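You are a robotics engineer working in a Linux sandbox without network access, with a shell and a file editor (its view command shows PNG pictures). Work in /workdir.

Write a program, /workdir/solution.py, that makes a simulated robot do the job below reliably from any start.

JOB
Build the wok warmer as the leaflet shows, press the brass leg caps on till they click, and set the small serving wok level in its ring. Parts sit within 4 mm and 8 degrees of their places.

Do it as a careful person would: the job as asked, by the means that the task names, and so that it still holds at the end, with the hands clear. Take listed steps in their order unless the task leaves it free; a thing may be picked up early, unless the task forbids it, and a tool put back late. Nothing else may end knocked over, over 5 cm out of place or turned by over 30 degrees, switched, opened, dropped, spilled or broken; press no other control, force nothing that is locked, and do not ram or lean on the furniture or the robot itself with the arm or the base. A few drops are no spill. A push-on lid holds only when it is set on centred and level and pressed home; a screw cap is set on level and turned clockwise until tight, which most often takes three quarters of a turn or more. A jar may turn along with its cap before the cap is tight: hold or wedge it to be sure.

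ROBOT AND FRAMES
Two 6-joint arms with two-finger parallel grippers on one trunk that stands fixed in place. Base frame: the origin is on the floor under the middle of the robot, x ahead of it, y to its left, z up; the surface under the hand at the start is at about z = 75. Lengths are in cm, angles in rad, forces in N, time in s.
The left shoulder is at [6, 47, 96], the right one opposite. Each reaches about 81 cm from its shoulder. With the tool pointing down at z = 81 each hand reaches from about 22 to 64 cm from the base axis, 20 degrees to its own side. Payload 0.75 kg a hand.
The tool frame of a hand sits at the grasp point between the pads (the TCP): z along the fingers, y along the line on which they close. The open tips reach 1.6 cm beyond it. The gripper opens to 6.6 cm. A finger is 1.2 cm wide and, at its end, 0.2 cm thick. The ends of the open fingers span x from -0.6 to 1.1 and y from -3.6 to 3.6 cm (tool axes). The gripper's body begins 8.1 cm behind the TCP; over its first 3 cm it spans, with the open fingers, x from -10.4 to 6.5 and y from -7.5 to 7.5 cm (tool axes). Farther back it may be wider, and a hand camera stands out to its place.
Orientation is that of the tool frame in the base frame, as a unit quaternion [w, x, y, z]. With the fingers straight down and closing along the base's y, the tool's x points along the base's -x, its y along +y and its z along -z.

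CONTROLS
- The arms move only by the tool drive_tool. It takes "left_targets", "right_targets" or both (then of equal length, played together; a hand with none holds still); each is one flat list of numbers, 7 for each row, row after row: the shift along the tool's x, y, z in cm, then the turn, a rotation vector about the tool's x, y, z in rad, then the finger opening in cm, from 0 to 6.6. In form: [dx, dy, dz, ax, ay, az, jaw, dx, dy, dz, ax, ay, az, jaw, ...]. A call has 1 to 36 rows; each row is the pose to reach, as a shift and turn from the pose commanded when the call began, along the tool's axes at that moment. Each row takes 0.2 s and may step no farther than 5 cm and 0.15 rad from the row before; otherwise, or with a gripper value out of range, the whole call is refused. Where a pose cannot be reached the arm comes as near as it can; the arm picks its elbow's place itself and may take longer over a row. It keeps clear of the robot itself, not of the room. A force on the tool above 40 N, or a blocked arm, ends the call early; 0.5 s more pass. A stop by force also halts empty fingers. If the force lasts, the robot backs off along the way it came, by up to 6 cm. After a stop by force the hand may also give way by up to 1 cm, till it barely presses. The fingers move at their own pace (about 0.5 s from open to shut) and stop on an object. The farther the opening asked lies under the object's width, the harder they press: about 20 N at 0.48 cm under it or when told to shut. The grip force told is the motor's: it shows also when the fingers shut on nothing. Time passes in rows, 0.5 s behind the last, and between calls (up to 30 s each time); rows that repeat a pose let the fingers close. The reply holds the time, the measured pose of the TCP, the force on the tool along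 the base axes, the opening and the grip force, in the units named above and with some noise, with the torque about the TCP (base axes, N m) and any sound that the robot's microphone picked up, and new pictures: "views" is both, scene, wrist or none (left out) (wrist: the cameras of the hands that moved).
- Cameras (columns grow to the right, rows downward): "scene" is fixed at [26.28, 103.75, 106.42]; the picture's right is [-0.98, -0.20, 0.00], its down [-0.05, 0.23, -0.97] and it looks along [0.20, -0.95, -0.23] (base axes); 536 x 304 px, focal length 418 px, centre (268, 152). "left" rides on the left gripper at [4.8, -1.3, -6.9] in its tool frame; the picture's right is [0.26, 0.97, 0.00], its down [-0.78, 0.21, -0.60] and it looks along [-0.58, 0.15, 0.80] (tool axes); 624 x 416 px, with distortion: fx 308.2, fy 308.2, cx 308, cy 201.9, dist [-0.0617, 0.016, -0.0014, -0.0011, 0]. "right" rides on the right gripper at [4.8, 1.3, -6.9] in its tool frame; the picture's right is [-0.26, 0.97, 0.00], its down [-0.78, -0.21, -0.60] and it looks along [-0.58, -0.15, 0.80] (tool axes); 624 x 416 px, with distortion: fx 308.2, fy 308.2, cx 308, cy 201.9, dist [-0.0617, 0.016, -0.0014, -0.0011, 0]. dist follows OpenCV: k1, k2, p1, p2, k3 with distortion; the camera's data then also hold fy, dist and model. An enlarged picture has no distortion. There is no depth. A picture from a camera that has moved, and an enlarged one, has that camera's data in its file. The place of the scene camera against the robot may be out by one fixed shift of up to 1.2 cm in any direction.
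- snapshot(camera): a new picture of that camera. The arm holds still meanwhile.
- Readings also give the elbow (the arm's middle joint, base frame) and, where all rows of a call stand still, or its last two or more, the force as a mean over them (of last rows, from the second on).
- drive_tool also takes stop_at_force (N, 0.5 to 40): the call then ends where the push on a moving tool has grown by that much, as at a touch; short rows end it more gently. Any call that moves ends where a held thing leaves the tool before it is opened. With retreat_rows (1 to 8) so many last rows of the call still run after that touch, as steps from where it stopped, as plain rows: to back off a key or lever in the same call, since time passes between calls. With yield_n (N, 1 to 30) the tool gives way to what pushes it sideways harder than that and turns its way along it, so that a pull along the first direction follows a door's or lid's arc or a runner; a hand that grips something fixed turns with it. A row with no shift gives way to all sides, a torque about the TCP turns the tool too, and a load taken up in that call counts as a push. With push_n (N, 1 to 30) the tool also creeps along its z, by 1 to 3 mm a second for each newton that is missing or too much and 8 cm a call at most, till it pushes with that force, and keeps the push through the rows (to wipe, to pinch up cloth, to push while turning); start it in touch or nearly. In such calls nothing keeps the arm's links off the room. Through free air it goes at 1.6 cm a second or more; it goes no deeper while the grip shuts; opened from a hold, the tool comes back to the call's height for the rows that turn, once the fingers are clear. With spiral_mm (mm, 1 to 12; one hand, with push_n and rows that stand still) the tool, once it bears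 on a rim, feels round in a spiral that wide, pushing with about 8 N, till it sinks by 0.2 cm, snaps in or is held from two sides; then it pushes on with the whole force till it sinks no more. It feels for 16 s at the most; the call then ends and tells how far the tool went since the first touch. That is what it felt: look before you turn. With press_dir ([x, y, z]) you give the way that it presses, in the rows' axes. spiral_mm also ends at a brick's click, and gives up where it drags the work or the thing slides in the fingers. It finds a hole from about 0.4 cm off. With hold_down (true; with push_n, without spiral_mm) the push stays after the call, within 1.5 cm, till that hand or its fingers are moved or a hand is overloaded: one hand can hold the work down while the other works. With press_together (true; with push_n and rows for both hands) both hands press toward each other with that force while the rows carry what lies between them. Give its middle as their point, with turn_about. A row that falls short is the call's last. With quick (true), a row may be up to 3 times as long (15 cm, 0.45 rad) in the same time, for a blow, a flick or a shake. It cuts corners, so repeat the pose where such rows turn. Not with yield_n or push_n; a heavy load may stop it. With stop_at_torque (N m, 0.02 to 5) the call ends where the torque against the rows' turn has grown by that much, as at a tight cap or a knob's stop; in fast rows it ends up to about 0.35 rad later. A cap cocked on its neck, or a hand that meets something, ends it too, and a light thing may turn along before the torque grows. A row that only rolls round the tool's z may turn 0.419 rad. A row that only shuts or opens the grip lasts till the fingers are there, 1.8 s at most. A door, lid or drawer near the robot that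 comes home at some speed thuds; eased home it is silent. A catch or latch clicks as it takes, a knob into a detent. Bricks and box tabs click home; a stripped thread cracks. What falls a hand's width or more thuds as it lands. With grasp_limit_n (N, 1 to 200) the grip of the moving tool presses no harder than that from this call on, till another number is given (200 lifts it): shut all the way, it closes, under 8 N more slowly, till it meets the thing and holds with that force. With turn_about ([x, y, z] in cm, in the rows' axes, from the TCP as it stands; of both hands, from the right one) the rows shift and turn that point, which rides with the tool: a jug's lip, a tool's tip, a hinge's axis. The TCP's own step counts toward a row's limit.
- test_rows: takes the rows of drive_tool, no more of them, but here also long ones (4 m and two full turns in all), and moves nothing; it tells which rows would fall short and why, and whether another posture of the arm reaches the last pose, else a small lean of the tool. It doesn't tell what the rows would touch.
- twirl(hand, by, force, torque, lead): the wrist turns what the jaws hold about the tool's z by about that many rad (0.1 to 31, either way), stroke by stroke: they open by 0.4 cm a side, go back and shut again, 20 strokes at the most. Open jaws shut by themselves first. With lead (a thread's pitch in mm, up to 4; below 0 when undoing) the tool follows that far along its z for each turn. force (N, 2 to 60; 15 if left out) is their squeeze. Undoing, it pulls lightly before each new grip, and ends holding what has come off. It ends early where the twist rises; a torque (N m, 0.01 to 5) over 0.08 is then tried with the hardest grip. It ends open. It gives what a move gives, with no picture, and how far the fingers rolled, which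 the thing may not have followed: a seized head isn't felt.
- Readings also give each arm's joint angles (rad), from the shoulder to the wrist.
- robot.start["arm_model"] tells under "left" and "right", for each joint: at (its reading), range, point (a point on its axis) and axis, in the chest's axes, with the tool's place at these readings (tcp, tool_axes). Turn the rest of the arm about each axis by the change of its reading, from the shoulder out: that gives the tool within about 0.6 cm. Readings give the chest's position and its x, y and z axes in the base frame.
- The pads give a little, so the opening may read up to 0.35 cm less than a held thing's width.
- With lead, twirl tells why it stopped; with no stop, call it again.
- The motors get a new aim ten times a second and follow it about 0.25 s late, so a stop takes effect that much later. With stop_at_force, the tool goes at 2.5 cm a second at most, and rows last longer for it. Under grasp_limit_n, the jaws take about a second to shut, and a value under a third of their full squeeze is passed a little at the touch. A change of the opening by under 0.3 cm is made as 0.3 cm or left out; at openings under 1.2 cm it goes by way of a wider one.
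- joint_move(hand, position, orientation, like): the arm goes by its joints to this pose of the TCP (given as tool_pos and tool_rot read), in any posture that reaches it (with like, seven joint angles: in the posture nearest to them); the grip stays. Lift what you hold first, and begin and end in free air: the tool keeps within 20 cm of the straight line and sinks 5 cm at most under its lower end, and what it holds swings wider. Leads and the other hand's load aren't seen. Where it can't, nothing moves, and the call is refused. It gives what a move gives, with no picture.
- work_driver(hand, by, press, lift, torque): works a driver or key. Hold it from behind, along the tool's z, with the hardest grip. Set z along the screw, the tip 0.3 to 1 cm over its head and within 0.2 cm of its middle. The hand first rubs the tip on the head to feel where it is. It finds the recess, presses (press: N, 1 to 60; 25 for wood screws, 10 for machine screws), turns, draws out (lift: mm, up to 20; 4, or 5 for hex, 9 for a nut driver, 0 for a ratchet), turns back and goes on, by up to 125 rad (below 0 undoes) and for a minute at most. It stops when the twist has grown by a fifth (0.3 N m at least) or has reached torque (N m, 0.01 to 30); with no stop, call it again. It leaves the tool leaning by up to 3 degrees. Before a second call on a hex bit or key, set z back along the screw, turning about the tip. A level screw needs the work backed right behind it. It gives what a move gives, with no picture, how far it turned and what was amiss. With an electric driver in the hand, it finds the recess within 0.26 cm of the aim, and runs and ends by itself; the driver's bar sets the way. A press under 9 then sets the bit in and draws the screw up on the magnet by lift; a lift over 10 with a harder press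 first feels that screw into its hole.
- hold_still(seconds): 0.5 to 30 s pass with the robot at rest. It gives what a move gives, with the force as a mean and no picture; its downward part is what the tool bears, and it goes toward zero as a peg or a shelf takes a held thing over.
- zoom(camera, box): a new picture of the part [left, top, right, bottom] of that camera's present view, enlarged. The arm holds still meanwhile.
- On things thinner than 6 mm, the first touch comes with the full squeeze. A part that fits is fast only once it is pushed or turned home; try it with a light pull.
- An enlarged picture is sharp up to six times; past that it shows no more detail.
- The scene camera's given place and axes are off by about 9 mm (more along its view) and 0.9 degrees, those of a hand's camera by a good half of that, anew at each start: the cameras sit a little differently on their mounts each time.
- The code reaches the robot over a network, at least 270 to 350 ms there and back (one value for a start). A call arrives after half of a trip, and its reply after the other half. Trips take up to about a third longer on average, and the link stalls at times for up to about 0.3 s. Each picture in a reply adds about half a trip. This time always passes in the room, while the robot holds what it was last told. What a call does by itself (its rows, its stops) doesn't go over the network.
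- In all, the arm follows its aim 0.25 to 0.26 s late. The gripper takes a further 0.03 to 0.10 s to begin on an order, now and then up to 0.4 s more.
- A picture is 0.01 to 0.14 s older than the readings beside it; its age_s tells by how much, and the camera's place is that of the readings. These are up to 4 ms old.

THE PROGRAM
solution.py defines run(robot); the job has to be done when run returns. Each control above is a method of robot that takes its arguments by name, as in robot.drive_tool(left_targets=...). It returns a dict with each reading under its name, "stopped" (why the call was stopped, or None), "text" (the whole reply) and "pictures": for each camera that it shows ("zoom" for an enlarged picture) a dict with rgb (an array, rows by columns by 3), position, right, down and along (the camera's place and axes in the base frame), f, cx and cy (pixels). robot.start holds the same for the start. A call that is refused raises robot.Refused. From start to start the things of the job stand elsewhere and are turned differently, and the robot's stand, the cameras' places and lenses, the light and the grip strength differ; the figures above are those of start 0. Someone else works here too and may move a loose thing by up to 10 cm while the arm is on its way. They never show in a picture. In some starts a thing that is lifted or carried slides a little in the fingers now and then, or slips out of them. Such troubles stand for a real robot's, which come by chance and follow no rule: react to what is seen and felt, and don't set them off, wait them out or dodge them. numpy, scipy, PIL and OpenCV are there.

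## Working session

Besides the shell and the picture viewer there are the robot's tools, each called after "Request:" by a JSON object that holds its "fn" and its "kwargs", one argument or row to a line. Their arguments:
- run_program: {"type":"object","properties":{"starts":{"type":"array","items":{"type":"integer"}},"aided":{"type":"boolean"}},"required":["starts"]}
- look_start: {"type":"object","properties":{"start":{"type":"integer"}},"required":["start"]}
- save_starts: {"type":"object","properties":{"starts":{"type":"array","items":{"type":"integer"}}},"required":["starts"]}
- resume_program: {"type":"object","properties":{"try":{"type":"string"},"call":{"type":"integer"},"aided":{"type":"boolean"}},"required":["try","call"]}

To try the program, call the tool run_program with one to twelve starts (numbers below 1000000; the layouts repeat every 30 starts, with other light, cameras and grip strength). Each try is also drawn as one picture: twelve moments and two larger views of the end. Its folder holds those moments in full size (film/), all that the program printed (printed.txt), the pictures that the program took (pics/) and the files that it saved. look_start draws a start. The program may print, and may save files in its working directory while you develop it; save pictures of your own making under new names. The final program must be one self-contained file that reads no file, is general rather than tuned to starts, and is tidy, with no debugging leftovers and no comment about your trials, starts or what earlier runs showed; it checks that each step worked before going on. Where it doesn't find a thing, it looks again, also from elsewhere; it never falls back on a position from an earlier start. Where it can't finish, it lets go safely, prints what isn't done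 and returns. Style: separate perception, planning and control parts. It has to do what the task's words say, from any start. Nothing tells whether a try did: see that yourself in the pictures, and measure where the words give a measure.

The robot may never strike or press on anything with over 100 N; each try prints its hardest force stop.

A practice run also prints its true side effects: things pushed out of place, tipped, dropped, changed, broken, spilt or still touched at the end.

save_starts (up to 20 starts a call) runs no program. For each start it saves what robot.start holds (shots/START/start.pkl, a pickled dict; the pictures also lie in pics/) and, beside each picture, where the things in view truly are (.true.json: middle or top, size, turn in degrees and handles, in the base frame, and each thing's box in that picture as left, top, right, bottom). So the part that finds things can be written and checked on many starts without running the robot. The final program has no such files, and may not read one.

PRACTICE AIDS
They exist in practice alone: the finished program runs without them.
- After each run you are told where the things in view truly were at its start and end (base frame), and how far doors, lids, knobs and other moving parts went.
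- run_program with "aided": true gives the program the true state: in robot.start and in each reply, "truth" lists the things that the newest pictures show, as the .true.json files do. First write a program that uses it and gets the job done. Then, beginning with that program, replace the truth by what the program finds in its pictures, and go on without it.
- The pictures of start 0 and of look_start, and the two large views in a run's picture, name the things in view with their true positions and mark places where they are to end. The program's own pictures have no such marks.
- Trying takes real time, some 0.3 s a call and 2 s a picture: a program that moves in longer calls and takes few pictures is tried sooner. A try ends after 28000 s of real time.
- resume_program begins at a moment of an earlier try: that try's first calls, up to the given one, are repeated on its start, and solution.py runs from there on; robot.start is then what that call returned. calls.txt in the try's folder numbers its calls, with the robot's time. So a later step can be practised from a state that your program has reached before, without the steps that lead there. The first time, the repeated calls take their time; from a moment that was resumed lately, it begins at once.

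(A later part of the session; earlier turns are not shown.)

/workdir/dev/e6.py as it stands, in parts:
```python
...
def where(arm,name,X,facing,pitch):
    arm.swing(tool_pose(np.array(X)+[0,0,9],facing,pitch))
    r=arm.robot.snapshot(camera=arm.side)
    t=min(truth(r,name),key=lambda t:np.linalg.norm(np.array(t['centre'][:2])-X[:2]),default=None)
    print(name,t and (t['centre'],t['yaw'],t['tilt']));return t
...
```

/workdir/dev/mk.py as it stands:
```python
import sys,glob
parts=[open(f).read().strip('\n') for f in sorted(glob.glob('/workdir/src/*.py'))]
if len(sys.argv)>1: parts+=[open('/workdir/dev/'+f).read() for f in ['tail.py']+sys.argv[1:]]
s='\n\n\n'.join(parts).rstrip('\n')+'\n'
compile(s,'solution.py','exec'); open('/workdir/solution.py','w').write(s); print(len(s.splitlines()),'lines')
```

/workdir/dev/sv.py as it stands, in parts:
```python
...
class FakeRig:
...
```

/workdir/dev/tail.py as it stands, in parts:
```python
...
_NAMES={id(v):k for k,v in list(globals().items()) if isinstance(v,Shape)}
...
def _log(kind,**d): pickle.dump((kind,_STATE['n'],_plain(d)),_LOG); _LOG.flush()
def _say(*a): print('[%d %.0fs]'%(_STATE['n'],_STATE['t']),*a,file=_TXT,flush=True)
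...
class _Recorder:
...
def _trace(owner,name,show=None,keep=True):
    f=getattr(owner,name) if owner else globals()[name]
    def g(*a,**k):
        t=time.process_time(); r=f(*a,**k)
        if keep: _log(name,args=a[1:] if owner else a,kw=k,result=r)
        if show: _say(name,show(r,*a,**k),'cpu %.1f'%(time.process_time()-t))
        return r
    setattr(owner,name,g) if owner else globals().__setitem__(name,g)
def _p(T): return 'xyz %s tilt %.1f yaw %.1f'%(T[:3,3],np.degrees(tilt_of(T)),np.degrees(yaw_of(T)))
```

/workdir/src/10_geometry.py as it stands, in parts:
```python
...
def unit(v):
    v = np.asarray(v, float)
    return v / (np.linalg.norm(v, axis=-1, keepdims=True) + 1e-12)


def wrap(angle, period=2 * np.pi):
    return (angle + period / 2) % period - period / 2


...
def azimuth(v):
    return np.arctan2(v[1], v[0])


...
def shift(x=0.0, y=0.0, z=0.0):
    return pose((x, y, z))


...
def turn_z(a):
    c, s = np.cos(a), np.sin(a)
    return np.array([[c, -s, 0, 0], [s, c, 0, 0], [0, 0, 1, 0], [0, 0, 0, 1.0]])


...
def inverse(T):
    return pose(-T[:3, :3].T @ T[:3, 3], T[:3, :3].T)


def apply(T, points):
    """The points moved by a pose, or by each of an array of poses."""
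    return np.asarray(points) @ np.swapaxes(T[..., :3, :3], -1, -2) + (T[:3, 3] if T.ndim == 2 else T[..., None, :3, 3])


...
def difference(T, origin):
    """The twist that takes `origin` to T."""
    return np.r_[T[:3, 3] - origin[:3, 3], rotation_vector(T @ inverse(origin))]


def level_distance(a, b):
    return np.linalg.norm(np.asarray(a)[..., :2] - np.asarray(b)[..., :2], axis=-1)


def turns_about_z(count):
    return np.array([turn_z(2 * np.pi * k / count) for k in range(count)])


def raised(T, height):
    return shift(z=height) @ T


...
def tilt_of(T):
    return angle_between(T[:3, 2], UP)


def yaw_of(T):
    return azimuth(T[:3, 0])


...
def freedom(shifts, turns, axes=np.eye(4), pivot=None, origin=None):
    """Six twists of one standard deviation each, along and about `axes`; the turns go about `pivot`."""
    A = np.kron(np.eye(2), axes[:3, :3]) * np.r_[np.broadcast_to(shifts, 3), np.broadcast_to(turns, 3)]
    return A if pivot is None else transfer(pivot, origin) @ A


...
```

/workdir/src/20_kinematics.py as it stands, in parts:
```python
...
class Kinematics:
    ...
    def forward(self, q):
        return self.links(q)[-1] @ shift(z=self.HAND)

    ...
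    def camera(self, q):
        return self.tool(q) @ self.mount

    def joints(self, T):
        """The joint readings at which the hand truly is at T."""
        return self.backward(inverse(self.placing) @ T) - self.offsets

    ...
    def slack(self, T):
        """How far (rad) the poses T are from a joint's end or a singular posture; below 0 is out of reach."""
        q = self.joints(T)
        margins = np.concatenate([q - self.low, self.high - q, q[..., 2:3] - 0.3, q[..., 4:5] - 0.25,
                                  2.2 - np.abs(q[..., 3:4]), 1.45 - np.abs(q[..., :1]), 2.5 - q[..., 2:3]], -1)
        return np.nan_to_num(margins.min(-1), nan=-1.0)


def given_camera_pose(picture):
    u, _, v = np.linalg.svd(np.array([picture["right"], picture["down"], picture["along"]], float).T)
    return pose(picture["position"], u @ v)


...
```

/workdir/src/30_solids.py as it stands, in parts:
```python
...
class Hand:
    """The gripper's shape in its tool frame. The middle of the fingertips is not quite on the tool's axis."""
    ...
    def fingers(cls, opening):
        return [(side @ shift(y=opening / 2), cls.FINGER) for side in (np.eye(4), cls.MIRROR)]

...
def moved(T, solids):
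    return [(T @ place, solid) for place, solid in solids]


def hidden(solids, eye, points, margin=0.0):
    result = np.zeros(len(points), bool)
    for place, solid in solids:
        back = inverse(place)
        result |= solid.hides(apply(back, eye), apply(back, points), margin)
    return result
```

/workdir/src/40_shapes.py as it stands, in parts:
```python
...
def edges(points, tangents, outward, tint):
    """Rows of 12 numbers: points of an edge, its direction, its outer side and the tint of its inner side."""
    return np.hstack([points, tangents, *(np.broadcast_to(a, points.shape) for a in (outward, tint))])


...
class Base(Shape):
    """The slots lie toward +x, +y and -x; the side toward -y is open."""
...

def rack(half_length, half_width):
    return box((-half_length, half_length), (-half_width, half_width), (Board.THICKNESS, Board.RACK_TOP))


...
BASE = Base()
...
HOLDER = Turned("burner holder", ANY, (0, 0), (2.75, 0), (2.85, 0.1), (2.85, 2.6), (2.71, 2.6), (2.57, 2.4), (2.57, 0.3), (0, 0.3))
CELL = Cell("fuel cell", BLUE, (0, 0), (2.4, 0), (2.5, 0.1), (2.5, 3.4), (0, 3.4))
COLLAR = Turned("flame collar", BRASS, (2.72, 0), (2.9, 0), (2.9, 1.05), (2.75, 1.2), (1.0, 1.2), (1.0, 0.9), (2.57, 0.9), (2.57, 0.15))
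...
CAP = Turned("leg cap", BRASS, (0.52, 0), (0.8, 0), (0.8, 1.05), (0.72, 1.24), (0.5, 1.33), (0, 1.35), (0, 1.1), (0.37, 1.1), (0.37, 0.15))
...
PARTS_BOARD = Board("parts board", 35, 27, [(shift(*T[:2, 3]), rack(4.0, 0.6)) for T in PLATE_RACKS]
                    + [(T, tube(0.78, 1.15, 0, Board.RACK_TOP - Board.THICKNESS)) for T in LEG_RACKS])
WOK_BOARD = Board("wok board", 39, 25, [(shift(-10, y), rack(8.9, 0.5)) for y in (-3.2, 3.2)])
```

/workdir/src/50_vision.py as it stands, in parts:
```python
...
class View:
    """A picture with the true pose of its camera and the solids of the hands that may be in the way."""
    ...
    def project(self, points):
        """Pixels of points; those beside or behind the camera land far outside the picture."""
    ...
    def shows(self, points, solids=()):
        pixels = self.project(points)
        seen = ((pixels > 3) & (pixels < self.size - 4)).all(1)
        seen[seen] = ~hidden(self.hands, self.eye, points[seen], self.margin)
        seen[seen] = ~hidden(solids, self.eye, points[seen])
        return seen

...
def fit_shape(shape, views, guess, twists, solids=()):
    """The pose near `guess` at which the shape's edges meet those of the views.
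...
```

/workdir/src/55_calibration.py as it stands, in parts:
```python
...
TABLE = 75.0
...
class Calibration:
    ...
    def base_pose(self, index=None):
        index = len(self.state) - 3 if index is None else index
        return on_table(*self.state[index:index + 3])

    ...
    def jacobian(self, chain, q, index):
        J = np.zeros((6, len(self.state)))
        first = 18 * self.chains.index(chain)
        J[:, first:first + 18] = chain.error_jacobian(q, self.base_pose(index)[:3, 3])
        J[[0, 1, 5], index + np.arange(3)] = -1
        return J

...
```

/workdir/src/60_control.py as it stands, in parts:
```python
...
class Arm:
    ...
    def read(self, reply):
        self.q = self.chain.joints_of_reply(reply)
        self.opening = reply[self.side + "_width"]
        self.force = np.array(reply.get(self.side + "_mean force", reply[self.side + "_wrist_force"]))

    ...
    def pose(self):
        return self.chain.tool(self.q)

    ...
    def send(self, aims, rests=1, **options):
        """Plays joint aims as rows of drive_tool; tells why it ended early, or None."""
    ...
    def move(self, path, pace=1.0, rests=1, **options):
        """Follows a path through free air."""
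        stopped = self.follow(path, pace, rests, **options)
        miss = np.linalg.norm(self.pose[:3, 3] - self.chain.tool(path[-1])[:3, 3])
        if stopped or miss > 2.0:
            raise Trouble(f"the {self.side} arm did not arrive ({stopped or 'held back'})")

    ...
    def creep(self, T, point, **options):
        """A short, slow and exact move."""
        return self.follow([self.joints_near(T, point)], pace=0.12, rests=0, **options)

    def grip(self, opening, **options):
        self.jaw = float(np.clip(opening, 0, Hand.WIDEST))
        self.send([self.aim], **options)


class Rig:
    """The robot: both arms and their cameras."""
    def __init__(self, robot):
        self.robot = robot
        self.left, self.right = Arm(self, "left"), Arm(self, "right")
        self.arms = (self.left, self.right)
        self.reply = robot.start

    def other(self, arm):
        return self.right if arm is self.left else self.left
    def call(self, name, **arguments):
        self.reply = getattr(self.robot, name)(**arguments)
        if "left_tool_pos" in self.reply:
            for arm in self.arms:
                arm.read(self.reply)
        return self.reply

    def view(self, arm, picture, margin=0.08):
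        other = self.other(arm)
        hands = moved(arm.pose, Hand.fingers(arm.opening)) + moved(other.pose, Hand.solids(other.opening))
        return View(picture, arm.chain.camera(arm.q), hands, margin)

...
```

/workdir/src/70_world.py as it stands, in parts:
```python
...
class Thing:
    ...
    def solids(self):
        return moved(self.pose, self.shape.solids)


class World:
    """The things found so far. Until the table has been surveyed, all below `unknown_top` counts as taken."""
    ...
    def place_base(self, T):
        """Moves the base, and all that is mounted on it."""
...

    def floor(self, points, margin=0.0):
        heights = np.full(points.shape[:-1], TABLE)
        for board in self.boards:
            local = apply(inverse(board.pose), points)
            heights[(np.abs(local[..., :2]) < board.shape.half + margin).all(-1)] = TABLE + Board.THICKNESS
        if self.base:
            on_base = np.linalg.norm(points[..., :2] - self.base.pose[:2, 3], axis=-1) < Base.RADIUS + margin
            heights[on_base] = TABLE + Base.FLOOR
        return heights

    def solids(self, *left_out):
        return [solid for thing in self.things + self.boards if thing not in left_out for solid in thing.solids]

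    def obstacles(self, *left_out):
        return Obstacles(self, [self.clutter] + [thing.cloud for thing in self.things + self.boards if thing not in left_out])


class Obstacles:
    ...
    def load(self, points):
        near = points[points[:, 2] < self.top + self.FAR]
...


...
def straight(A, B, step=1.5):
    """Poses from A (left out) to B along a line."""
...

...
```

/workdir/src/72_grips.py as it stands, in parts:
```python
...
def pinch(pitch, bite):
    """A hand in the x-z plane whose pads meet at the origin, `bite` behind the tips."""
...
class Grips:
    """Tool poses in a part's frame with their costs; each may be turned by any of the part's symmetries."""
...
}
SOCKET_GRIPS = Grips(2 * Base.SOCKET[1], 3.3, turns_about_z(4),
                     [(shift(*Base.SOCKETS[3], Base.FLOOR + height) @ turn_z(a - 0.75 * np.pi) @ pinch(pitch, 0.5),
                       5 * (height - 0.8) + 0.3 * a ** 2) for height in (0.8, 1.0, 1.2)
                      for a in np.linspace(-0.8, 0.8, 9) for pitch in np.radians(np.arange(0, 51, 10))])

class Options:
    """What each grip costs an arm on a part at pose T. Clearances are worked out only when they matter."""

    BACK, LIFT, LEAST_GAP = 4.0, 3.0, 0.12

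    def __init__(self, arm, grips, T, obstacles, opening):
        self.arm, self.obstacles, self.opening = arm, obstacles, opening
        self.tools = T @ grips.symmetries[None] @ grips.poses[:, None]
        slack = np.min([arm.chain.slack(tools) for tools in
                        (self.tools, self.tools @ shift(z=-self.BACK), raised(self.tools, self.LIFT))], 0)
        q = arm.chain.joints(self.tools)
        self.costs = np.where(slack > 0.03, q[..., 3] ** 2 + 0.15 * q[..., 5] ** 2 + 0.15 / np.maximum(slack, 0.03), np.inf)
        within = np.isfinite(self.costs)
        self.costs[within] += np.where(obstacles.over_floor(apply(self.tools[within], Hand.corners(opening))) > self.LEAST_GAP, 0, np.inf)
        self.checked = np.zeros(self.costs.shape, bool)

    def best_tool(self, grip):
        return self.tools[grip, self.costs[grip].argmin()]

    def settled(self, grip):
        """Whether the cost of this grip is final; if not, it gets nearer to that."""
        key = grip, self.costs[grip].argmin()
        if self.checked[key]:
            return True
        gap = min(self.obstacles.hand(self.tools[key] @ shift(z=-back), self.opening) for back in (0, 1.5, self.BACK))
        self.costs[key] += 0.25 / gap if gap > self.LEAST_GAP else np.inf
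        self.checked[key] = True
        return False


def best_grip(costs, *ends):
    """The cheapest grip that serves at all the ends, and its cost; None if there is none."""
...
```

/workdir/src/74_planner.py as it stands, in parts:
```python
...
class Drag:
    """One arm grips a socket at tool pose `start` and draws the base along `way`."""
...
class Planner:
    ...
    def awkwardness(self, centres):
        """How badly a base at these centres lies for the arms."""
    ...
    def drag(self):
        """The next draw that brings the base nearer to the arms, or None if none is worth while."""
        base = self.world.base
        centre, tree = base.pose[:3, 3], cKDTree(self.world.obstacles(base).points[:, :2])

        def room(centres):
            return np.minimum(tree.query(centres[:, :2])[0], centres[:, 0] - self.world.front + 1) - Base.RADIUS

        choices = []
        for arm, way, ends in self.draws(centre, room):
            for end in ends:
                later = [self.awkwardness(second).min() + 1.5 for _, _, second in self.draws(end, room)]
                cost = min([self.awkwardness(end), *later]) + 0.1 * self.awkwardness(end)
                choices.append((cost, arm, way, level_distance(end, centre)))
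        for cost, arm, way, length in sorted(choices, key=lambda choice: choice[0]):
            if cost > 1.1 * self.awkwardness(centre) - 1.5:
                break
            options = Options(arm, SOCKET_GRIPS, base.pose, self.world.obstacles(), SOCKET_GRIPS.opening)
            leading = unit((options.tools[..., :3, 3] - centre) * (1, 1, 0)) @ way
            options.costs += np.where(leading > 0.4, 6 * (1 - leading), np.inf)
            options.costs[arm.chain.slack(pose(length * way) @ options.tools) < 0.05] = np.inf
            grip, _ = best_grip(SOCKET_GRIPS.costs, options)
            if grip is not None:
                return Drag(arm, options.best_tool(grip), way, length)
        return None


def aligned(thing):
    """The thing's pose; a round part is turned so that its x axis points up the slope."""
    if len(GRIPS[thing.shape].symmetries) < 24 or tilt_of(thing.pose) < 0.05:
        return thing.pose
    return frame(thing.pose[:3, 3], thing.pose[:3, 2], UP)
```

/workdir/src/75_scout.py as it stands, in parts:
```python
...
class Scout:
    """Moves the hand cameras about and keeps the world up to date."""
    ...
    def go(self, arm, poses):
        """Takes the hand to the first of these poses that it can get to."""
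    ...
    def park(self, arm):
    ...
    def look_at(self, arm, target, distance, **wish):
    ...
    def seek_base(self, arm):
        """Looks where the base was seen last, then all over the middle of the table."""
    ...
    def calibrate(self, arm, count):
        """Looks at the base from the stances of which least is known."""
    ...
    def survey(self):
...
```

```bash
cd /workdir && python - <<'E'
p='src/60_control.py';s=open(p).read()
s=s.replace('''    def grip(self, opening, **options):
        self.jaw = float(np.clip(opening, 0, Hand.WIDEST))
        self.send([self.aim], **options)
''','''    def strain(self, force):
        """How far the aims have to lie beyond the joints for the hand to push with this force."""
        return force @ self.chain.jacobian(self.q, self.chain.forward(self.q)[:3, 3])[:3] / self.STIFFNESS

    def push(self, T, force, rows=3):
        """Holds the hand to the pose T while it pushes with a force."""
        aim = self.chain.joints(T) + self.strain(force)
        self.way = np.sign(aim - self.q)
        return self.send(np.linspace(self.aim, aim + self.way * self.BAND, rows + 1)[1:])

    def relax(self):
        self.send(np.linspace(self.aim, self.q, 3)[1:])
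        self.way = np.zeros(6)

    def grip(self, opening):
        self.jaw = float(np.clip(opening, 0, Hand.WIDEST))
        self.send([self.aim])
''')
s=s.replace('''        self.reply = robot.start

    def other''','''        self.reply, self.clicks = robot.start, 0

    def other''')
s=s.replace('''        if "left_tool_pos" in self.reply:
''','''        self.clicks += "click" in self.reply["text"]
        if "left_tool_pos" in self.reply:
''')
s=s[:s.index("    def view(self, arm, picture")]+'''    def view(self, arm, picture, margin):
        other = self.other(arm)
        hands = moved(arm.pose, Hand.fingers(arm.opening)) + moved(other.pose, Hand.solids(other.opening))
        return View(picture, arm.chain.camera(arm.q), hands, margin)

    def look(self, arm, margin=0.08):
        arm.send([], rests=1, views="wrist")
        return self.view(arm, self.reply["pictures"][arm.side], margin)

    def enlarge(self, arm, view, point, radius):
        """A closer picture of a ball that the arm's last view shows."""
        half = max(view.focal * radius / np.linalg.norm(point - view.eye), 52) * np.array([1, 2 / 3])
        half *= min(1, *(view.size / 2 / half))
        centre = np.clip(view.project(point), half, view.size - half)
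        reply = self.call("zoom", camera=arm.side, box=np.r_[centre - half, centre + half].astype(int).tolist())
        closer = self.view(arm, reply["pictures"]["zoom"], view.margin)
        swing = inverse(arm.chain.forward(arm.q) @ arm.chain.given_mount) @ given_camera_pose(reply["pictures"]["zoom"])
        closer.camera = closer.camera @ pose(rotation=swing[:3, :3])
        return closer
'''
open(p,'w').write(s)

p='src/40_shapes.py';s=open(p).read()
s=s.replace('''def rack(half_length''','''class Assembly:
    """Shapes at fixed poses, as one shape for the cameras."""

    def __init__(self, members):
        self.members = members

    def outline(self, eye):
        found = []
        for k, (place, shape) in enumerate(self.members):
            rows = shape.outline(apply(inverse(place), eye))
            rows = edges(apply(place, rows[:, :3]), rows[:, 3:6] @ place[:3, :3].T, rows[:, 6:9] @ place[:3, :3].T, rows[:, 9:])
            others = [solid for T, other in self.members[:k] + self.members[k + 1:] for solid in moved(T, other.solids)]
            found.append(rows[~hidden(others, eye, rows[:, :3])])
        return np.vstack(found)


def rack(half_length''')
open(p,'w').write(s)

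p='src/70_world.py';s=open(p).read()
s=s.replace('''    def floor(self, points, margin=0.0):''','''    def assembly(self):
        return Assembly([(inverse(self.base.pose) @ thing.pose, thing.shape) for thing in self.things if thing.mounted])

    def floor(self, points, margin=0.0):''')
open(p,'w').write(s)
E
cat > dev/t2.py <<'E'
_trace(Calibration,'add',lambda r,s,c,q,f:'%s surprise %.1f sup %.2f seen %.2f base %s'%(c.side,r,f.support,f.seen,_p(s.base_pose())))
_trace(Rig,'look')
def _world(w): return dict(things=[(_NAMES[id(t.shape)],t.pose,t.mounted) for t in w.things],boards=[b.pose for b in w.boards],clutter=w.clutter,front=w.front,back=w.back)
def run(robot):
    rig=Rig(_Recorder(robot)); world=World(); sc=Scout(rig,world); L,R=rig.arms
    try:
        sc.park(R); sc.calibrate(L,8); sc.park(L); sc.calibrate(R,7); sc.park(R); sc.seek_base(L); sc.park(L)
        sc.survey(); _log('world',**_world(world)); _say('survey done',len(world.things))
        for t in world.things: _say(t.shape.name,_p(t.pose))
        sc.park(L)
        for i,t in enumerate(world.things):
            if t.shape is CAP or (t.shape in(HOLDER,CELL,COLLAR) and tilt_of(t.pose)>0.1):
                for k,(f,p) in enumerate(((-0.6,0.1),(0.9,0.1))):
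                    v=sc.look_at(R,t.centre,19,facing=azimuth(t.centre-R.chain.shoulder)+f,pitch=p); z=rig.enlarge(R,v,t.centre,2*t.shape.size+0.5)
                    _log('close',i=i,k=k,view=v,zoom=z,shape=t.shape,pose=t.pose,truth=_STATE['truth'])
        sc.park(R)
        pl=Planner(rig,world)
        for n in range(4):
            d=pl.drag(); _say('drag',d and (d.arm.side,d.way,d.length,_p(d.start)),'awk',pl.awkwardness(world.base.centre))
            if not d: break
            a=d.arm; sc.park(rig.other(a)); a.grip(SOCKET_GRIPS.opening); sc.go(a,[d.start@shift(z=-4)])
            v=rig.look(a); f=fit_shape(BASE,[v],world.base.pose,freedom(0.3,0.01)); _say('base fit',f.support,difference(f.pose,world.base.pose))
            T=f.pose@inverse(world.base.pose)@d.start
            a.move(a.chain.joints(straight(a.pose,T@shift(z=-0.8))),pace=0.3); a.creep(T,np.zeros(3)); a.grip(0); _say('gripped',a.opening,difference(a.pose,T))
            O=a.pose; force=12; last=0
            for k in range(30):
                gone=(a.pose-O)[:3,3]@d.way
                if gone>d.length-0.4: break
                if k and gone-last<0.4: force=min(force+3,34)
                last=gone; spin=wrap(yaw_of(a.pose)-yaw_of(O))
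                st=a.push(pose(O[:3,3]+d.way*min(gone+1.2,d.length),(turn_z(spin)@O)[:3,:3]),force*d.way)
                _say('pull',force,difference(a.pose,O),a.opening,a.force,st)
                if st: break
            a.relax(); _say('relaxed',difference(a.pose,O),a.force); a.relax(); _say('relaxed',difference(a.pose,O),a.force); a.grip(SOCKET_GRIPS.opening); _say('opened',difference(a.pose,O))
            a.move(a.chain.joints(straight(a.pose,raised(a.pose,5))),pace=0.5); a.grip(6.6)
            B=world.base.pose; world.place_base(pose((a.pose-O)[:3,3]*(1,1,0))@B); sc.seek_base(a); _say('base moved',difference(world.base.pose,B))
        print('ok',_p(world.base.pose),'t',_STATE['t'],'cpu',time.process_time())
    except Exception: print(traceback.format_exc()[-600:])
E
cat > dev/pl1.py <<'E'
from sv import *
def loadworld(s):
    W=pickle.load(open('/workdir/dev/world_%d.pkl'%s,'rb'));st=pickle.load(open('/workdir/shots/%d/start.pkl'%s,'rb'));rig=FakeRig(st);w=World()
    w.place_base(W['things'][0][1]);G=globals()
    w.things+=[Thing(G[n] if isinstance(G.get(n),Shape) else None,T) for n,T in W['things'][1:]]
    w.boards=[Thing(b,T) for b,T in zip((PARTS_BOARD,WOK_BOARD),W['boards'])];w.clutter,w.front,w.back,w.unknown_top=W['clutter'],W['front'],W['back'],TABLE
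    return rig,w
if __name__=='__main__':
  for s in map(int,sys.argv[1].split(',')):
    rig,w=loadworld(s);pl=Planner(rig,w);t0=time.time();print(s,P(w.base.pose),end=' ')
    for n in range(4):
        d=pl.drag()
        if not d: break
        print('|',d.arm.side,d.way[:2].round(2),d.length.round(1),'pitch %.0f z %.2f'%(180-np.degrees(tilt_of(d.start)),d.start[2,3]),end=' ');w.place_base(pose(d.way*d.length)@w.base.pose)
    print('->',w.base.pose[:2,3].round(1),[level_distance(w.base.centre,a.chain.shoulder).round(1) for a in rig.arms],'%.1fs'%(time.time()-t0))
E
cd dev && python pl1.py 0,1,2,6,9,11,18,21,25,26,27,28
```

```text
0 xyz [43.28 17.24 75.  ] tilt 0.0 yaw 16.0 | right [-0.77 -0.63] 6.0 pitch 30 z 78.15 -> [38.6 13.4] [np.float64(46.8), np.float64(68.7)] 0.2s
1 xyz [47.35  6.59 75.  ] tilt 0.0 yaw -88.2 | left [-0.92  0.4 ] 6.0 pitch 0 z 77.93 | right [-0.72 -0.69] 9.0 pitch 10 z 77.97 -> [35.3  2.8] [np.float64(53.1), np.float64(57.8)] 0.5s
2 xyz [47.46 10.99 75.  ] tilt 0.0 yaw -175.9 | left [-0.94  0.35] 6.0 pitch 0 z 77.93 -> [41.8 13.1] [np.float64(49.3), np.float64(69.9)] 24.8s
6 xyz [41.63  7.14 75.  ] tilt 0.0 yaw -20.8 | right [-0.81 -0.59] 6.0 pitch 10 z 77.97 -> [36.8  3.6] [np.float64(53.2), np.float64(59.2)] 0.3s
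9 xyz [46.66  6.68 75.  ] tilt 0.0 yaw -99.2 | left [-0.91  0.41] 8.0 pitch 0 z 77.93 | right [-0.4  -0.92] 7.0 pitch 10 z 77.97 -> [36.6  3.5] [np.float64(53.1), np.float64(59.1)] 0.5s
11 xyz [51.85  2.6  75.  ] tilt 0.0 yaw 172.0 | left [-0.92  0.4 ] 7.0 pitch 0 z 77.93 | right [-0.77 -0.63] 11.0 pitch 40 z 78.29 -> [36.9 -1.6] [np.float64(57.6), np.float64(54.9)] 1.1s
18 xyz [52.56 14.52 75.  ] tilt 0.0 yaw -5.6 | left [-0.97  0.25] 4.0 pitch 0 z 77.93 | right [-0.82 -0.57] 10.0 pitch 30 z 78.15 -> [40.5  9.8] [np.float64(50.8), np.float64(66.4)] 0.8s
21 xyz [43.85  6.33 75.  ] tilt 0.0 yaw 99.4 | left [-0.49  0.87] 4.0 pitch 0 z 77.93 -> [41.9  9.8] [np.float64(51.7), np.float64(67.2)] 44.0s
25 xyz [42.09  6.85 75.  ] tilt 0.0 yaw 70.6 | right [-0.81 -0.58] 6.0 pitch 40 z 78.29 -> [37.2  3.4] [np.float64(53.7), np.float64(59.2)] 0.8s
26 xyz [54.89  7.2  75.  ] tilt 0.0 yaw -83.7 | left [-0.95  0.32] 8.0 pitch 0 z 77.93 | right [-0.84 -0.55] 11.0 pitch 20 z 77.98 -> [38.1  3.7] [np.float64(53.9), np.float64(60.0)] 0.5s
27 xyz [55.95  6.57 75.  ] tilt 0.0 yaw -0.4 | right [-0.84 -0.55] 6.0 pitch 30 z 78.15 -> [50.9  3.3] [np.float64(62.7), np.float64(67.4)] 42.8s
28 xyz [50.35 -0.76 75.  ] tilt 0.0 yaw -89.6 | right [-0.9  -0.43] 10.0 pitch 0 z 77.93 -> [41.3 -5.1] [np.float64(62.9), np.float64(54.8)] 0.3s
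```

```bash
cd /workdir && python - <<'E'
p='src/72_grips.py';s=open(p).read()
a=s.index("SOCKET_GRIPS = ");b=s.index("class Options")
s=s[:a]+'''SOCKET_GRIPS = Grips(2 * Base.SOCKET[1], 3.1, turns_about_z(1),
                     [(shift(x, y, Base.FLOOR + height) @ turn_z(azimuth((-x, -y)) + a) @ shift(-outward) @ pinch(pitch, 0.5),
                       5 * (height - 0.8) + 5 * outward + 0.3 * a ** 2)
                      for x, y in Base.SOCKETS for height in (0.8, 1.0, 1.2) for outward in (0, 0.2, 0.35)
                      for a in np.linspace(-0.8, 0.8, 9) for pitch in np.radians(np.arange(0, 51, 10))])


'''+s[b:]
open(p,'w').write(s)
p='src/74_planner.py';s=open(p).read()
a=s.index("        for cost, arm, way, length in sorted(");b=s.index("def aligned")
s=s[:a]+'''        options = {arm: Options(arm, SOCKET_GRIPS, base.pose, self.world.obstacles(), SOCKET_GRIPS.opening) for arm in self.rig.arms}
        tools = base.pose @ SOCKET_GRIPS.poses
        for cost, arm, way, length in sorted(choices, key=lambda choice: choice[0]):
            if cost > 1.1 * self.awkwardness(centre) - 1.5:
                break
            leading = unit((tools[:, :3, 3] - centre) * (1, 1, 0)) @ way
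            usable = (leading > 0.4) & (arm.chain.slack(pose(length * way) @ tools) > 0.05)
            grip, _ = best_grip(SOCKET_GRIPS.costs + np.where(usable, 6 * (1 - leading), np.inf), options[arm])
            if grip is not None:
                return Drag(arm, tools[grip], way, length)
        return None


'''+s[b:]
open(p,'w').write(s)
E
cd dev && sed -i 's/\[level_distance(w.base.centre,a.chain.shoulder).round(1) for a in rig.arms\]/np.round([level_distance(w.base.centre,a.chain.shoulder) for a in rig.arms],1)/' pl1.py && python pl1.py 0,1,2,6,9,11,18,21,25,26,27,28
```

```text
0 xyz [43.28 17.24 75.  ] tilt 0.0 yaw 16.0 | right [-0.77 -0.63] 6.0 pitch 30 z 78.15 -> [38.6 13.4] [46.8 68.7] 0.3s
1 xyz [47.35  6.59 75.  ] tilt 0.0 yaw -88.2 | left [-0.92  0.4 ] 6.0 pitch 0 z 77.93 | right [-0.72 -0.69] 9.0 pitch 10 z 77.97 -> [35.3  2.8] [53.1 57.8] 0.7s
2 xyz [47.46 10.99 75.  ] tilt 0.0 yaw -175.9 | left [-0.94  0.35] 6.0 pitch 0 z 77.93 | right [-0.7  -0.71] 8.0 pitch 20 z 77.98 -> [36.2  7.4] [49.8 62.2] 1.5s
6 xyz [41.63  7.14 75.  ] tilt 0.0 yaw -20.8 | right [-0.81 -0.59] 6.0 pitch 10 z 77.97 -> [36.8  3.6] [53.2 59.2] 0.5s
9 xyz [46.66  6.68 75.  ] tilt 0.0 yaw -99.2 | left [-0.91  0.41] 8.0 pitch 0 z 77.93 | right [-0.4  -0.92] 7.0 pitch 10 z 77.97 -> [36.6  3.5] [53.1 59.1] 0.7s
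11 xyz [51.85  2.6  75.  ] tilt 0.0 yaw 172.0 | left [-0.92  0.4 ] 7.0 pitch 0 z 77.93 | right [-0.77 -0.63] 11.0 pitch 20 z 77.98 -> [36.9 -1.6] [57.6 54.9] 1.9s
18 xyz [52.56 14.52 75.  ] tilt 0.0 yaw -5.6 | left [-0.97  0.25] 4.0 pitch 0 z 77.93 | right [-0.82 -0.57] 10.0 pitch 30 z 78.15 -> [40.5  9.8] [50.8 66.4] 1.5s
21 xyz [43.85  6.33 75.  ] tilt 0.0 yaw 99.4 | right [-0.83 -0.56] 6.0 pitch 20 z 77.98 -> [38.9  3. ] [54.9 59.8] 1.5s
25 xyz [42.09  6.85 75.  ] tilt 0.0 yaw 70.6 | right [-0.81 -0.58] 6.0 pitch 10 z 77.97 -> [37.2  3.4] [53.7 59.2] 1.6s
26 xyz [54.89  7.2  75.  ] tilt 0.0 yaw -83.7 | left [-0.95  0.32] 8.0 pitch 0 z 77.93 | right [-0.84 -0.55] 11.0 pitch 20 z 77.98 -> [38.1  3.7] [53.9 60. ] 0.7s
27 xyz [55.95  6.57 75.  ] tilt 0.0 yaw -0.4 | right [-0.84 -0.55] 6.0 pitch 30 z 78.15 | left [-0.86  0.51] 12.0 pitch 10 z 77.97 | right [-0.62 -0.78] 8.0 pitch 10 z 77.97 -> [35.6  3.1] [53.  58.2] 2.3s
28 xyz [50.35 -0.76 75.  ] tilt 0.0 yaw -89.6 | right [-0.9  -0.43] 10.0 pitch 0 z 77.93 -> [41.3 -5.1] [62.9 54.8] 0.5s
```

```bash
cd /workdir && python dev/mk.py t2.py
```

```text
1844 lines
```

Request:
{"fn": "run_program", "kwargs": {
  "starts": [0,2,11,18,26,27,28],
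  "aided": true
}}

```text
start 0: the program ran to its end; ended at 290 s after 115 calls; force stops 0; side effects: none; picture: runs/016_start0/film.png
truly, at the start (base frame, cm): iron warmer base middle [43.5, 17.0, 76.1], turned 16.0 degrees; burner holder middle [41.6, -2.5, 77.2], turned -87.0 degrees; blue fuel cell middle [42.0, -11.4, 77.6], turned -87.0 degrees; brass flame collar middle [35.4, -20.5, 76.5], turned 162.0 degrees; green wind plate middle [52.2, -4.0, 78.7], turned 3.0 degrees; green wind plate middle [52.5, -10.9, 78.7], turned 3.0 degrees; green wind plate middle [52.8, -17.9, 78.7], turned 3.0 degrees; warmer leg middle [61.1, -1.5, 80.6], turned -87.0 degrees; warmer leg middle [61.3, -7.5, 80.6], turned -87.0 degrees; warmer leg middle [61.6, -13.5, 80.6], turned -87.0 degrees; warmer leg middle [61.9, -19.5, 80.6], turned -87.0 degrees; black wok ring middle [36.5, 43.5, 77.4], turned -89.0 degrees; small serving wok middle [57.0, 44.0, 79.0], turned -89.0 degrees; brass leg cap middle [33.7, -11.4, 76.6], turned 150.0 degrees; brass leg cap middle [26.7, -1.1, 75.7], turned 151.0 degrees; brass leg cap middle [28.6, -10.1, 75.7], turned -47.0 degrees
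truly, at the end (base frame, cm): iron warmer base middle [38.3, 13.4, 76.1], turned 8.0 degrees; burner holder middle [41.6, -2.5, 77.2], turned -87.0 degrees; blue fuel cell middle [42.0, -11.4, 77.6], turned -87.0 degrees; brass flame collar middle [35.4, -20.5, 76.5], turned 162.0 degrees; green wind plate middle [52.2, -4.0, 78.7], turned 3.0 degrees; green wind plate middle [52.5, -10.9, 78.7], turned 3.0 degrees; green wind plate middle [52.8, -17.9, 78.7], turned 3.0 degrees; warmer leg middle [61.1, -1.5, 80.6], turned -87.0 degrees; warmer leg middle [61.3, -7.5, 80.6], turned -87.0 degrees; warmer leg middle [61.6, -13.5, 80.6], turned -87.0 degrees; warmer leg middle [61.9, -19.5, 80.6], turned -87.0 degrees; black wok ring middle [36.5, 43.5, 77.4], turned -89.0 degrees; small serving wok middle [57.0, 44.0, 79.0], turned -89.0 degrees; brass leg cap middle [33.7, -11.4, 76.6], turned 150.0 degrees; brass leg cap middle [26.7, -1.1, 75.7], turned 151.0 degrees; brass leg cap middle [28.6, -10.1, 75.7], turned -47.0 degrees
ok xyz [38.16 13.6  75.  ] tilt 0.0 yaw 7.6 t 290.1 cpu 39.41202967

start 2: the program ran to its end; ended at 330 s after 140 calls; force stops 0; side effects: none; picture: runs/016_start2/film.png
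truly, at the start (base frame, cm): iron warmer base middle [46.7, 11.8, 76.1], turned -175.0 degrees; burner holder middle [31.2, -13.6, 77.2], turned 174.0 degrees; blue fuel cell middle [38.6, -11.7, 77.6], turned -166.0 degrees; brass flame collar middle [29.1, -26.1, 76.5], turned -89.0 degrees; green wind plate middle [51.8, -9.5, 78.7], turned 0.0 degrees; green wind plate middle [51.8, -16.5, 78.7], turned 0.0 degrees; green wind plate middle [51.8, -23.5, 78.7], turned 0.0 degrees; warmer leg middle [60.8, -7.5, 80.6], turned -90.0 degrees; warmer leg middle [60.8, -13.5, 80.6], turned -90.0 degrees; warmer leg middle [60.8, -19.5, 80.6], turned -90.0 degrees; warmer leg middle [60.8, -25.5, 80.6], turned -90.0 degrees; black wok ring middle [39.5, 37.9, 77.4], turned -92.0 degrees; small serving wok middle [60.0, 37.3, 79.0], turned -92.0 degrees; brass leg cap middle [40.3, -18.3, 76.6], turned -55.0 degrees; brass leg cap middle [54.3, -19.5, 76.6], turned -81.0 degrees; brass leg cap middle [46.6, -32.2, 75.7], turned -115.0 degrees
truly, at the end (base frame, cm): iron warmer base middle [35.3, 8.2, 76.1], turned -164.0 degrees; blue fuel cell middle [38.6, -11.7, 77.6], turned -166.0 degrees; brass flame collar middle [29.1, -26.1, 76.5], turned -89.0 degrees; green wind plate middle [51.8, -9.5, 78.7], turned 0.0 degrees; green wind plate middle [51.8, -16.5, 78.7], turned 0.0 degrees; green wind plate middle [51.8, -23.5, 78.7], turned 0.0 degrees; warmer leg middle [60.8, -7.5, 80.6], turned -90.0 degrees; warmer leg middle [60.8, -13.5, 80.6], turned -90.0 degrees; warmer leg middle [60.8, -19.5, 80.6], turned -90.0 degrees; warmer leg middle [60.8, -25.5, 80.6], turned -90.0 degrees; black wok ring middle [39.5, 37.9, 77.4], turned -92.0 degrees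; small serving wok middle [60.0, 37.3, 79.0], turned -92.0 degrees; brass leg cap middle [40.3, -18.3, 76.6], turned -55.0 degrees; brass leg cap middle [29.6, -5.4, 76.6], turned -91.0 degrees; serving wok board middle [49.5, 37.6, 76.0], turned -92.0 degrees; warmer parts board middle [46.8, -16.5, 76.0], turned -90.0 degrees
ok xyz [35.8  7.6 75. ] tilt 0.0 yaw -165.2 t 329.8 cpu 43.332140794

start 11: the program ran to its end; ended at 366 s after 144 calls; force stops 0; side effects: none; picture: runs/016_start11/film.png
truly, at the start (base frame, cm): iron warmer base middle [51.1, 2.4, 76.1], turned 172.0 degrees; burner holder middle [41.3, -17.5, 77.2], turned -90.0 degrees; blue fuel cell middle [41.3, -26.5, 77.6], turned -90.0 degrees; brass flame collar middle [33.1, -29.9, 76.5], turned 47.0 degrees; green wind plate middle [51.8, -19.5, 78.7], turned 0.0 degrees; green wind plate middle [51.8, -26.5, 78.7], turned 0.0 degrees; green wind plate middle [51.8, -33.5, 78.7], turned 0.0 degrees; warmer leg middle [60.8, -17.5, 80.6], turned -90.0 degrees; warmer leg middle [60.8, -23.5, 80.6], turned -90.0 degrees; warmer leg middle [60.8, -29.5, 80.6], turned -90.0 degrees; warmer leg middle [60.8, -35.5, 80.6], turned -90.0 degrees; black wok ring middle [39.6, 29.3, 77.4], turned -91.0 degrees; small serving wok middle [60.1, 28.8, 79.0], turned -91.0 degrees; brass leg cap middle [32.1, -21.0, 76.6], turned 129.0 degrees; brass leg cap middle [65.5, -23.7, 75.7], turned -43.0 degrees; brass leg cap middle [26.9, -38.8, 75.7], turned 65.0 degrees
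truly, at the end (base frame, cm): iron warmer base middle [35.7, -1.1, 76.1], turned -178.0 degrees; burner holder middle [41.3, -17.5, 77.2], turned -90.0 degrees; blue fuel cell middle [41.3, -26.5, 77.6], turned -90.0 degrees; green wind plate middle [51.8, -19.5, 78.7], turned 0.0 degrees; green wind plate middle [51.8, -26.5, 78.7], turned 0.0 degrees; green wind plate middle [51.8, -33.5, 78.7], turned 0.0 degrees; warmer leg middle [60.8, -17.5, 80.6], turned -90.0 degrees; warmer leg middle [60.8, -23.5, 80.6], turned -90.0 degrees; warmer leg middle [60.8, -29.5, 80.6], turned -90.0 degrees; warmer leg middle [60.8, -35.5, 80.6], turned -90.0 degrees; black wok ring middle [39.6, 29.3, 77.4], turned -91.0 degrees; small serving wok middle [60.1, 28.8, 79.0], turned -91.0 degrees; brass leg cap middle [32.1, -21.0, 76.6], turned 129.0 degrees; brass leg cap middle [65.5, -23.7, 75.7], turned -43.0 degrees; brass leg cap middle [53.8, -15.9, 76.6], turned 30.0 degrees; serving wok board middle [49.6, 29.1, 76.0], turned -91.0 degrees
ok xyz [36.39 -0.95 75.  ] tilt 0.0 yaw -178.0 t 365.9 cpu 61.255180065

start 18: the program ran to its end; ended at 328 s after 138 calls; force stops 0; side effects: none; picture: runs/016_start18/film.png
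truly, at the start (base frame, cm): iron warmer base middle [53.0, 14.5, 76.1], turned -5.0 degrees; burner holder middle [45.1, -3.8, 77.2], turned -171.0 degrees; blue fuel cell middle [42.0, -13.6, 77.6], turned -62.0 degrees; brass flame collar middle [33.1, -6.4, 76.2], turned 126.0 degrees; green wind plate middle [56.8, -9.5, 78.7], turned 0.0 degrees; green wind plate middle [56.8, -16.5, 78.7], turned 0.0 degrees; green wind plate middle [56.8, -23.5, 78.7], turned 0.0 degrees; warmer leg middle [65.8, -7.5, 80.6], turned -90.0 degrees; warmer leg middle [65.8, -13.5, 80.6], turned -90.0 degrees; warmer leg middle [65.8, -19.5, 80.6], turned -90.0 degrees; warmer leg middle [65.8, -25.5, 80.6], turned -90.0 degrees; black wok ring middle [43.3, 39.0, 77.4], turned -90.0 degrees; small serving wok middle [63.8, 39.0, 79.0], turned -90.0 degrees; brass leg cap middle [62.0, -28.9, 76.6], turned 42.0 degrees; brass leg cap middle [46.7, -27.8, 76.6], turned 162.0 degrees; brass leg cap middle [49.8, -9.3, 76.6], turned 0.0 degrees
truly, at the end (base frame, cm): iron warmer base middle [39.4, 9.6, 76.1], turned -7.0 degrees; burner holder middle [45.1, -3.8, 77.2], turned -171.0 degrees; blue fuel cell middle [42.0, -13.6, 77.6], turned -62.0 degrees; brass flame collar middle [33.1, -6.4, 76.2], turned 126.0 degrees; green wind plate middle [56.8, -9.5, 78.7], turned 0.0 degrees; green wind plate middle [56.8, -16.5, 78.7], turned 0.0 degrees; green wind plate middle [56.8, -23.5, 78.7], turned 0.0 degrees; warmer leg middle [65.8, -7.5, 80.6], turned -90.0 degrees; warmer leg middle [65.8, -13.5, 80.6], turned -90.0 degrees; warmer leg middle [65.8, -19.5, 80.6], turned -90.0 degrees; warmer leg middle [65.8, -25.5, 80.6], turned -90.0 degrees; black wok ring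 middle [43.3, 39.0, 77.4], turned -90.0 degrees; small serving wok middle [63.8, 39.0, 79.0], turned -90.0 degrees; brass leg cap middle [49.8, -9.3, 76.6], turned 0.0 degrees; brass leg cap middle [60.7, -5.8, 76.6], turned -107.0 degrees; serving wok board middle [53.3, 39.0, 76.0], turned -90.0 degrees
ok xyz [38.83  9.61 75.  ] tilt 0.0 yaw -6.9 t 327.4 cpu 42.990950842

start 26: the program ran to its end; ended at 324 s after 134 calls; force stops 0; side effects: none; picture: runs/016_start26/film.png
truly, at the start (base frame, cm): iron warmer base middle [55.3, 6.8, 76.1], turned -84.0 degrees; burner holder middle [49.2, -9.6, 77.2], turned 169.0 degrees; blue fuel cell middle [43.0, -20.1, 77.6], turned 99.0 degrees; brass flame collar middle [29.4, -16.9, 76.5], turned 157.0 degrees; green wind plate middle [51.8, -14.5, 78.7], turned 0.0 degrees; green wind plate middle [51.8, -21.5, 78.7], turned 0.0 degrees; green wind plate middle [51.8, -28.5, 78.7], turned 0.0 degrees; warmer leg middle [60.8, -12.5, 80.6], turned -90.0 degrees; warmer leg middle [60.8, -18.5, 80.6], turned -90.0 degrees; warmer leg middle [60.8, -24.5, 80.6], turned -90.0 degrees; warmer leg middle [60.8, -30.5, 80.6], turned -90.0 degrees; black wok ring middle [37.1, 32.7, 77.4], turned -87.0 degrees; small serving wok middle [57.6, 33.9, 79.0], turned -87.0 degrees; brass leg cap middle [50.5, -37.3, 75.8], turned -125.0 degrees; brass leg cap middle [54.5, -18.2, 76.6], turned 82.0 degrees; brass leg cap middle [66.0, -16.9, 75.8], turned -105.0 degrees
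truly, at the end (base frame, cm): iron warmer base middle [38.2, 3.6, 76.1], turned -87.0 degrees; burner holder middle [49.2, -9.6, 77.2], turned 169.0 degrees; blue fuel cell middle [43.0, -20.1, 77.6], turned 99.0 degrees; brass flame collar middle [29.4, -16.9, 76.5], turned 157.0 degrees; green wind plate middle [51.8, -14.5, 78.7], turned 0.0 degrees; green wind plate middle [51.8, -21.5, 78.7], turned 0.0 degrees; green wind plate middle [51.8, -28.5, 78.7], turned 0.0 degrees; warmer leg middle [60.8, -12.5, 80.6], turned -90.0 degrees; warmer leg middle [60.8, -18.5, 80.6], turned -90.0 degrees; warmer leg middle [60.8, -24.5, 80.6], turned -90.0 degrees; warmer leg middle [60.8, -30.5, 80.6], turned -90.0 degrees; black wok ring middle [37.1, 32.7, 77.4], turned -87.0 degrees; small serving wok middle [57.6, 33.9, 79.0], turned -87.0 degrees; brass leg cap middle [54.5, -18.2, 76.6], turned 82.0 degrees; brass leg cap middle [66.0, -16.9, 75.8], turned -105.0 degrees; brass leg cap middle [37.2, -13.9, 76.6], turned 75.0 degrees
ok xyz [37.92  4.02 75.  ] tilt 0.0 yaw -87.1 t 323.5 cpu 38.180827977

start 27: the program ran to its end; ended at 382 s after 168 calls; force stops 1, the hardest at 40 N; side effects: none; picture: runs/016_start27/film.png
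truly, at the start (base frame, cm): iron warmer base middle [56.1, 6.7, 76.1], turned 0.0 degrees; burner holder middle [44.5, -8.9, 77.2], turned 171.0 degrees; blue fuel cell middle [43.0, -19.0, 77.6], turned -121.0 degrees; brass flame collar middle [31.8, -26.9, 76.5], turned 48.0 degrees; green wind plate middle [51.8, -14.5, 78.7], turned 0.0 degrees; green wind plate middle [51.8, -21.5, 78.7], turned 0.0 degrees; green wind plate middle [51.8, -28.5, 78.7], turned 0.0 degrees; warmer leg middle [60.8, -12.5, 80.6], turned -90.0 degrees; warmer leg middle [60.8, -18.5, 80.6], turned -90.0 degrees; warmer leg middle [60.8, -24.5, 80.6], turned -90.0 degrees; warmer leg middle [60.8, -30.5, 80.6], turned -90.0 degrees; black wok ring middle [38.1, 34.1, 77.4], turned -96.0 degrees; small serving wok middle [58.5, 31.8, 79.0], turned -96.0 degrees; brass leg cap middle [57.4, -11.1, 76.6], turned 69.0 degrees; brass leg cap middle [66.1, -29.6, 75.8], turned 114.0 degrees; brass leg cap middle [57.0, -24.7, 76.6], turned -37.0 degrees
truly, at the end (base frame, cm): iron warmer base middle [35.7, 2.9, 76.1], turned 4.0 degrees; burner holder middle [44.5, -8.9, 77.2], turned 171.0 degrees; blue fuel cell middle [43.0, -19.0, 77.6], turned -121.0 degrees; brass flame collar middle [31.8, -26.9, 76.5], turned 48.0 degrees; green wind plate middle [51.8, -14.5, 78.7], turned 0.0 degrees; green wind plate middle [51.8, -21.5, 78.7], turned 0.0 degrees; green wind plate middle [51.8, -28.5, 78.7], turned 0.0 degrees; warmer leg middle [60.8, -12.5, 80.6], turned -90.0 degrees; warmer leg middle [60.8, -18.5, 80.6], turned -90.0 degrees; warmer leg middle [60.8, -24.5, 80.6], turned -90.0 degrees; warmer leg middle [60.8, -30.5, 80.6], turned -90.0 degrees; black wok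 ring middle [38.1, 34.1, 77.4], turned -96.0 degrees; small serving wok middle [58.5, 31.8, 79.0], turned -96.0 degrees; brass leg cap middle [57.4, -11.1, 76.6], turned 69.0 degrees; brass leg cap middle [66.1, -29.6, 75.8], turned 114.0 degrees; serving wok board middle [48.0, 33.0, 76.0], turned -96.0 degrees
ok xyz [35.65  2.89 75.  ] tilt 0.0 yaw 3.1 t 381.9 cpu 45.679900705

start 28: the program ran to its end; ended at 285 s after 117 calls; force stops 0; side effects: none; picture: runs/016_start28/film.png
truly, at the start (base frame, cm): iron warmer base middle [50.6, -0.9, 76.1], turned -90.0 degrees; burner holder middle [46.3, -22.5, 77.2], turned -90.0 degrees; blue fuel cell middle [38.2, -19.0, 77.6], turned -161.0 degrees; brass flame collar middle [47.5, -30.9, 76.5], turned -82.0 degrees; green wind plate middle [56.8, -24.5, 78.7], turned 0.0 degrees; green wind plate middle [56.8, -31.5, 78.7], turned 0.0 degrees; green wind plate middle [56.8, -38.5, 78.7], turned 0.0 degrees; warmer leg middle [65.8, -22.5, 80.6], turned -90.0 degrees; warmer leg middle [65.8, -28.5, 80.6], turned -90.0 degrees; warmer leg middle [65.8, -34.5, 80.6], turned -90.0 degrees; warmer leg middle [65.8, -40.5, 80.6], turned -90.0 degrees; black wok ring middle [44.7, 24.6, 77.4], turned -93.0 degrees; small serving wok middle [65.2, 23.6, 79.0], turned -93.0 degrees; brass leg cap middle [35.8, -33.7, 76.6], turned -61.0 degrees; brass leg cap middle [33.7, -45.6, 75.8], turned -46.0 degrees; brass leg cap middle [37.3, -25.7, 76.6], turned 143.0 degrees
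truly, at the end (base frame, cm): iron warmer base middle [39.9, -4.8, 76.1], turned -93.0 degrees; burner holder middle [46.3, -22.5, 77.2], turned -90.0 degrees; blue fuel cell middle [38.2, -19.0, 77.6], turned -161.0 degrees; brass flame collar middle [47.5, -30.9, 76.5], turned -82.0 degrees; green wind plate middle [56.8, -24.5, 78.7], turned 0.0 degrees; green wind plate middle [56.8, -31.5, 78.7], turned 0.0 degrees; green wind plate middle [56.8, -38.5, 78.7], turned 0.0 degrees; warmer leg middle [65.8, -22.5, 80.6], turned -90.0 degrees; warmer leg middle [65.8, -28.5, 80.6], turned -90.0 degrees; warmer leg middle [65.8, -34.5, 80.6], turned -90.0 degrees; warmer leg middle [65.8, -40.5, 80.6], turned -90.0 degrees; black wok ring middle [44.7, 24.6, 77.4], turned -93.0 degrees; small serving wok middle [65.2, 23.6, 79.0], turned -93.0 degrees; brass leg cap middle [35.8, -33.7, 76.6], turned -61.0 degrees; brass leg cap middle [33.7, -45.6, 75.8], turned -46.0 degrees; brass leg cap middle [37.3, -25.7, 76.6], turned 143.0 degrees
ok xyz [39.7  -4.72 75.  ] tilt 0.0 yaw -89.9 t 284.5 cpu 39.622200086
```

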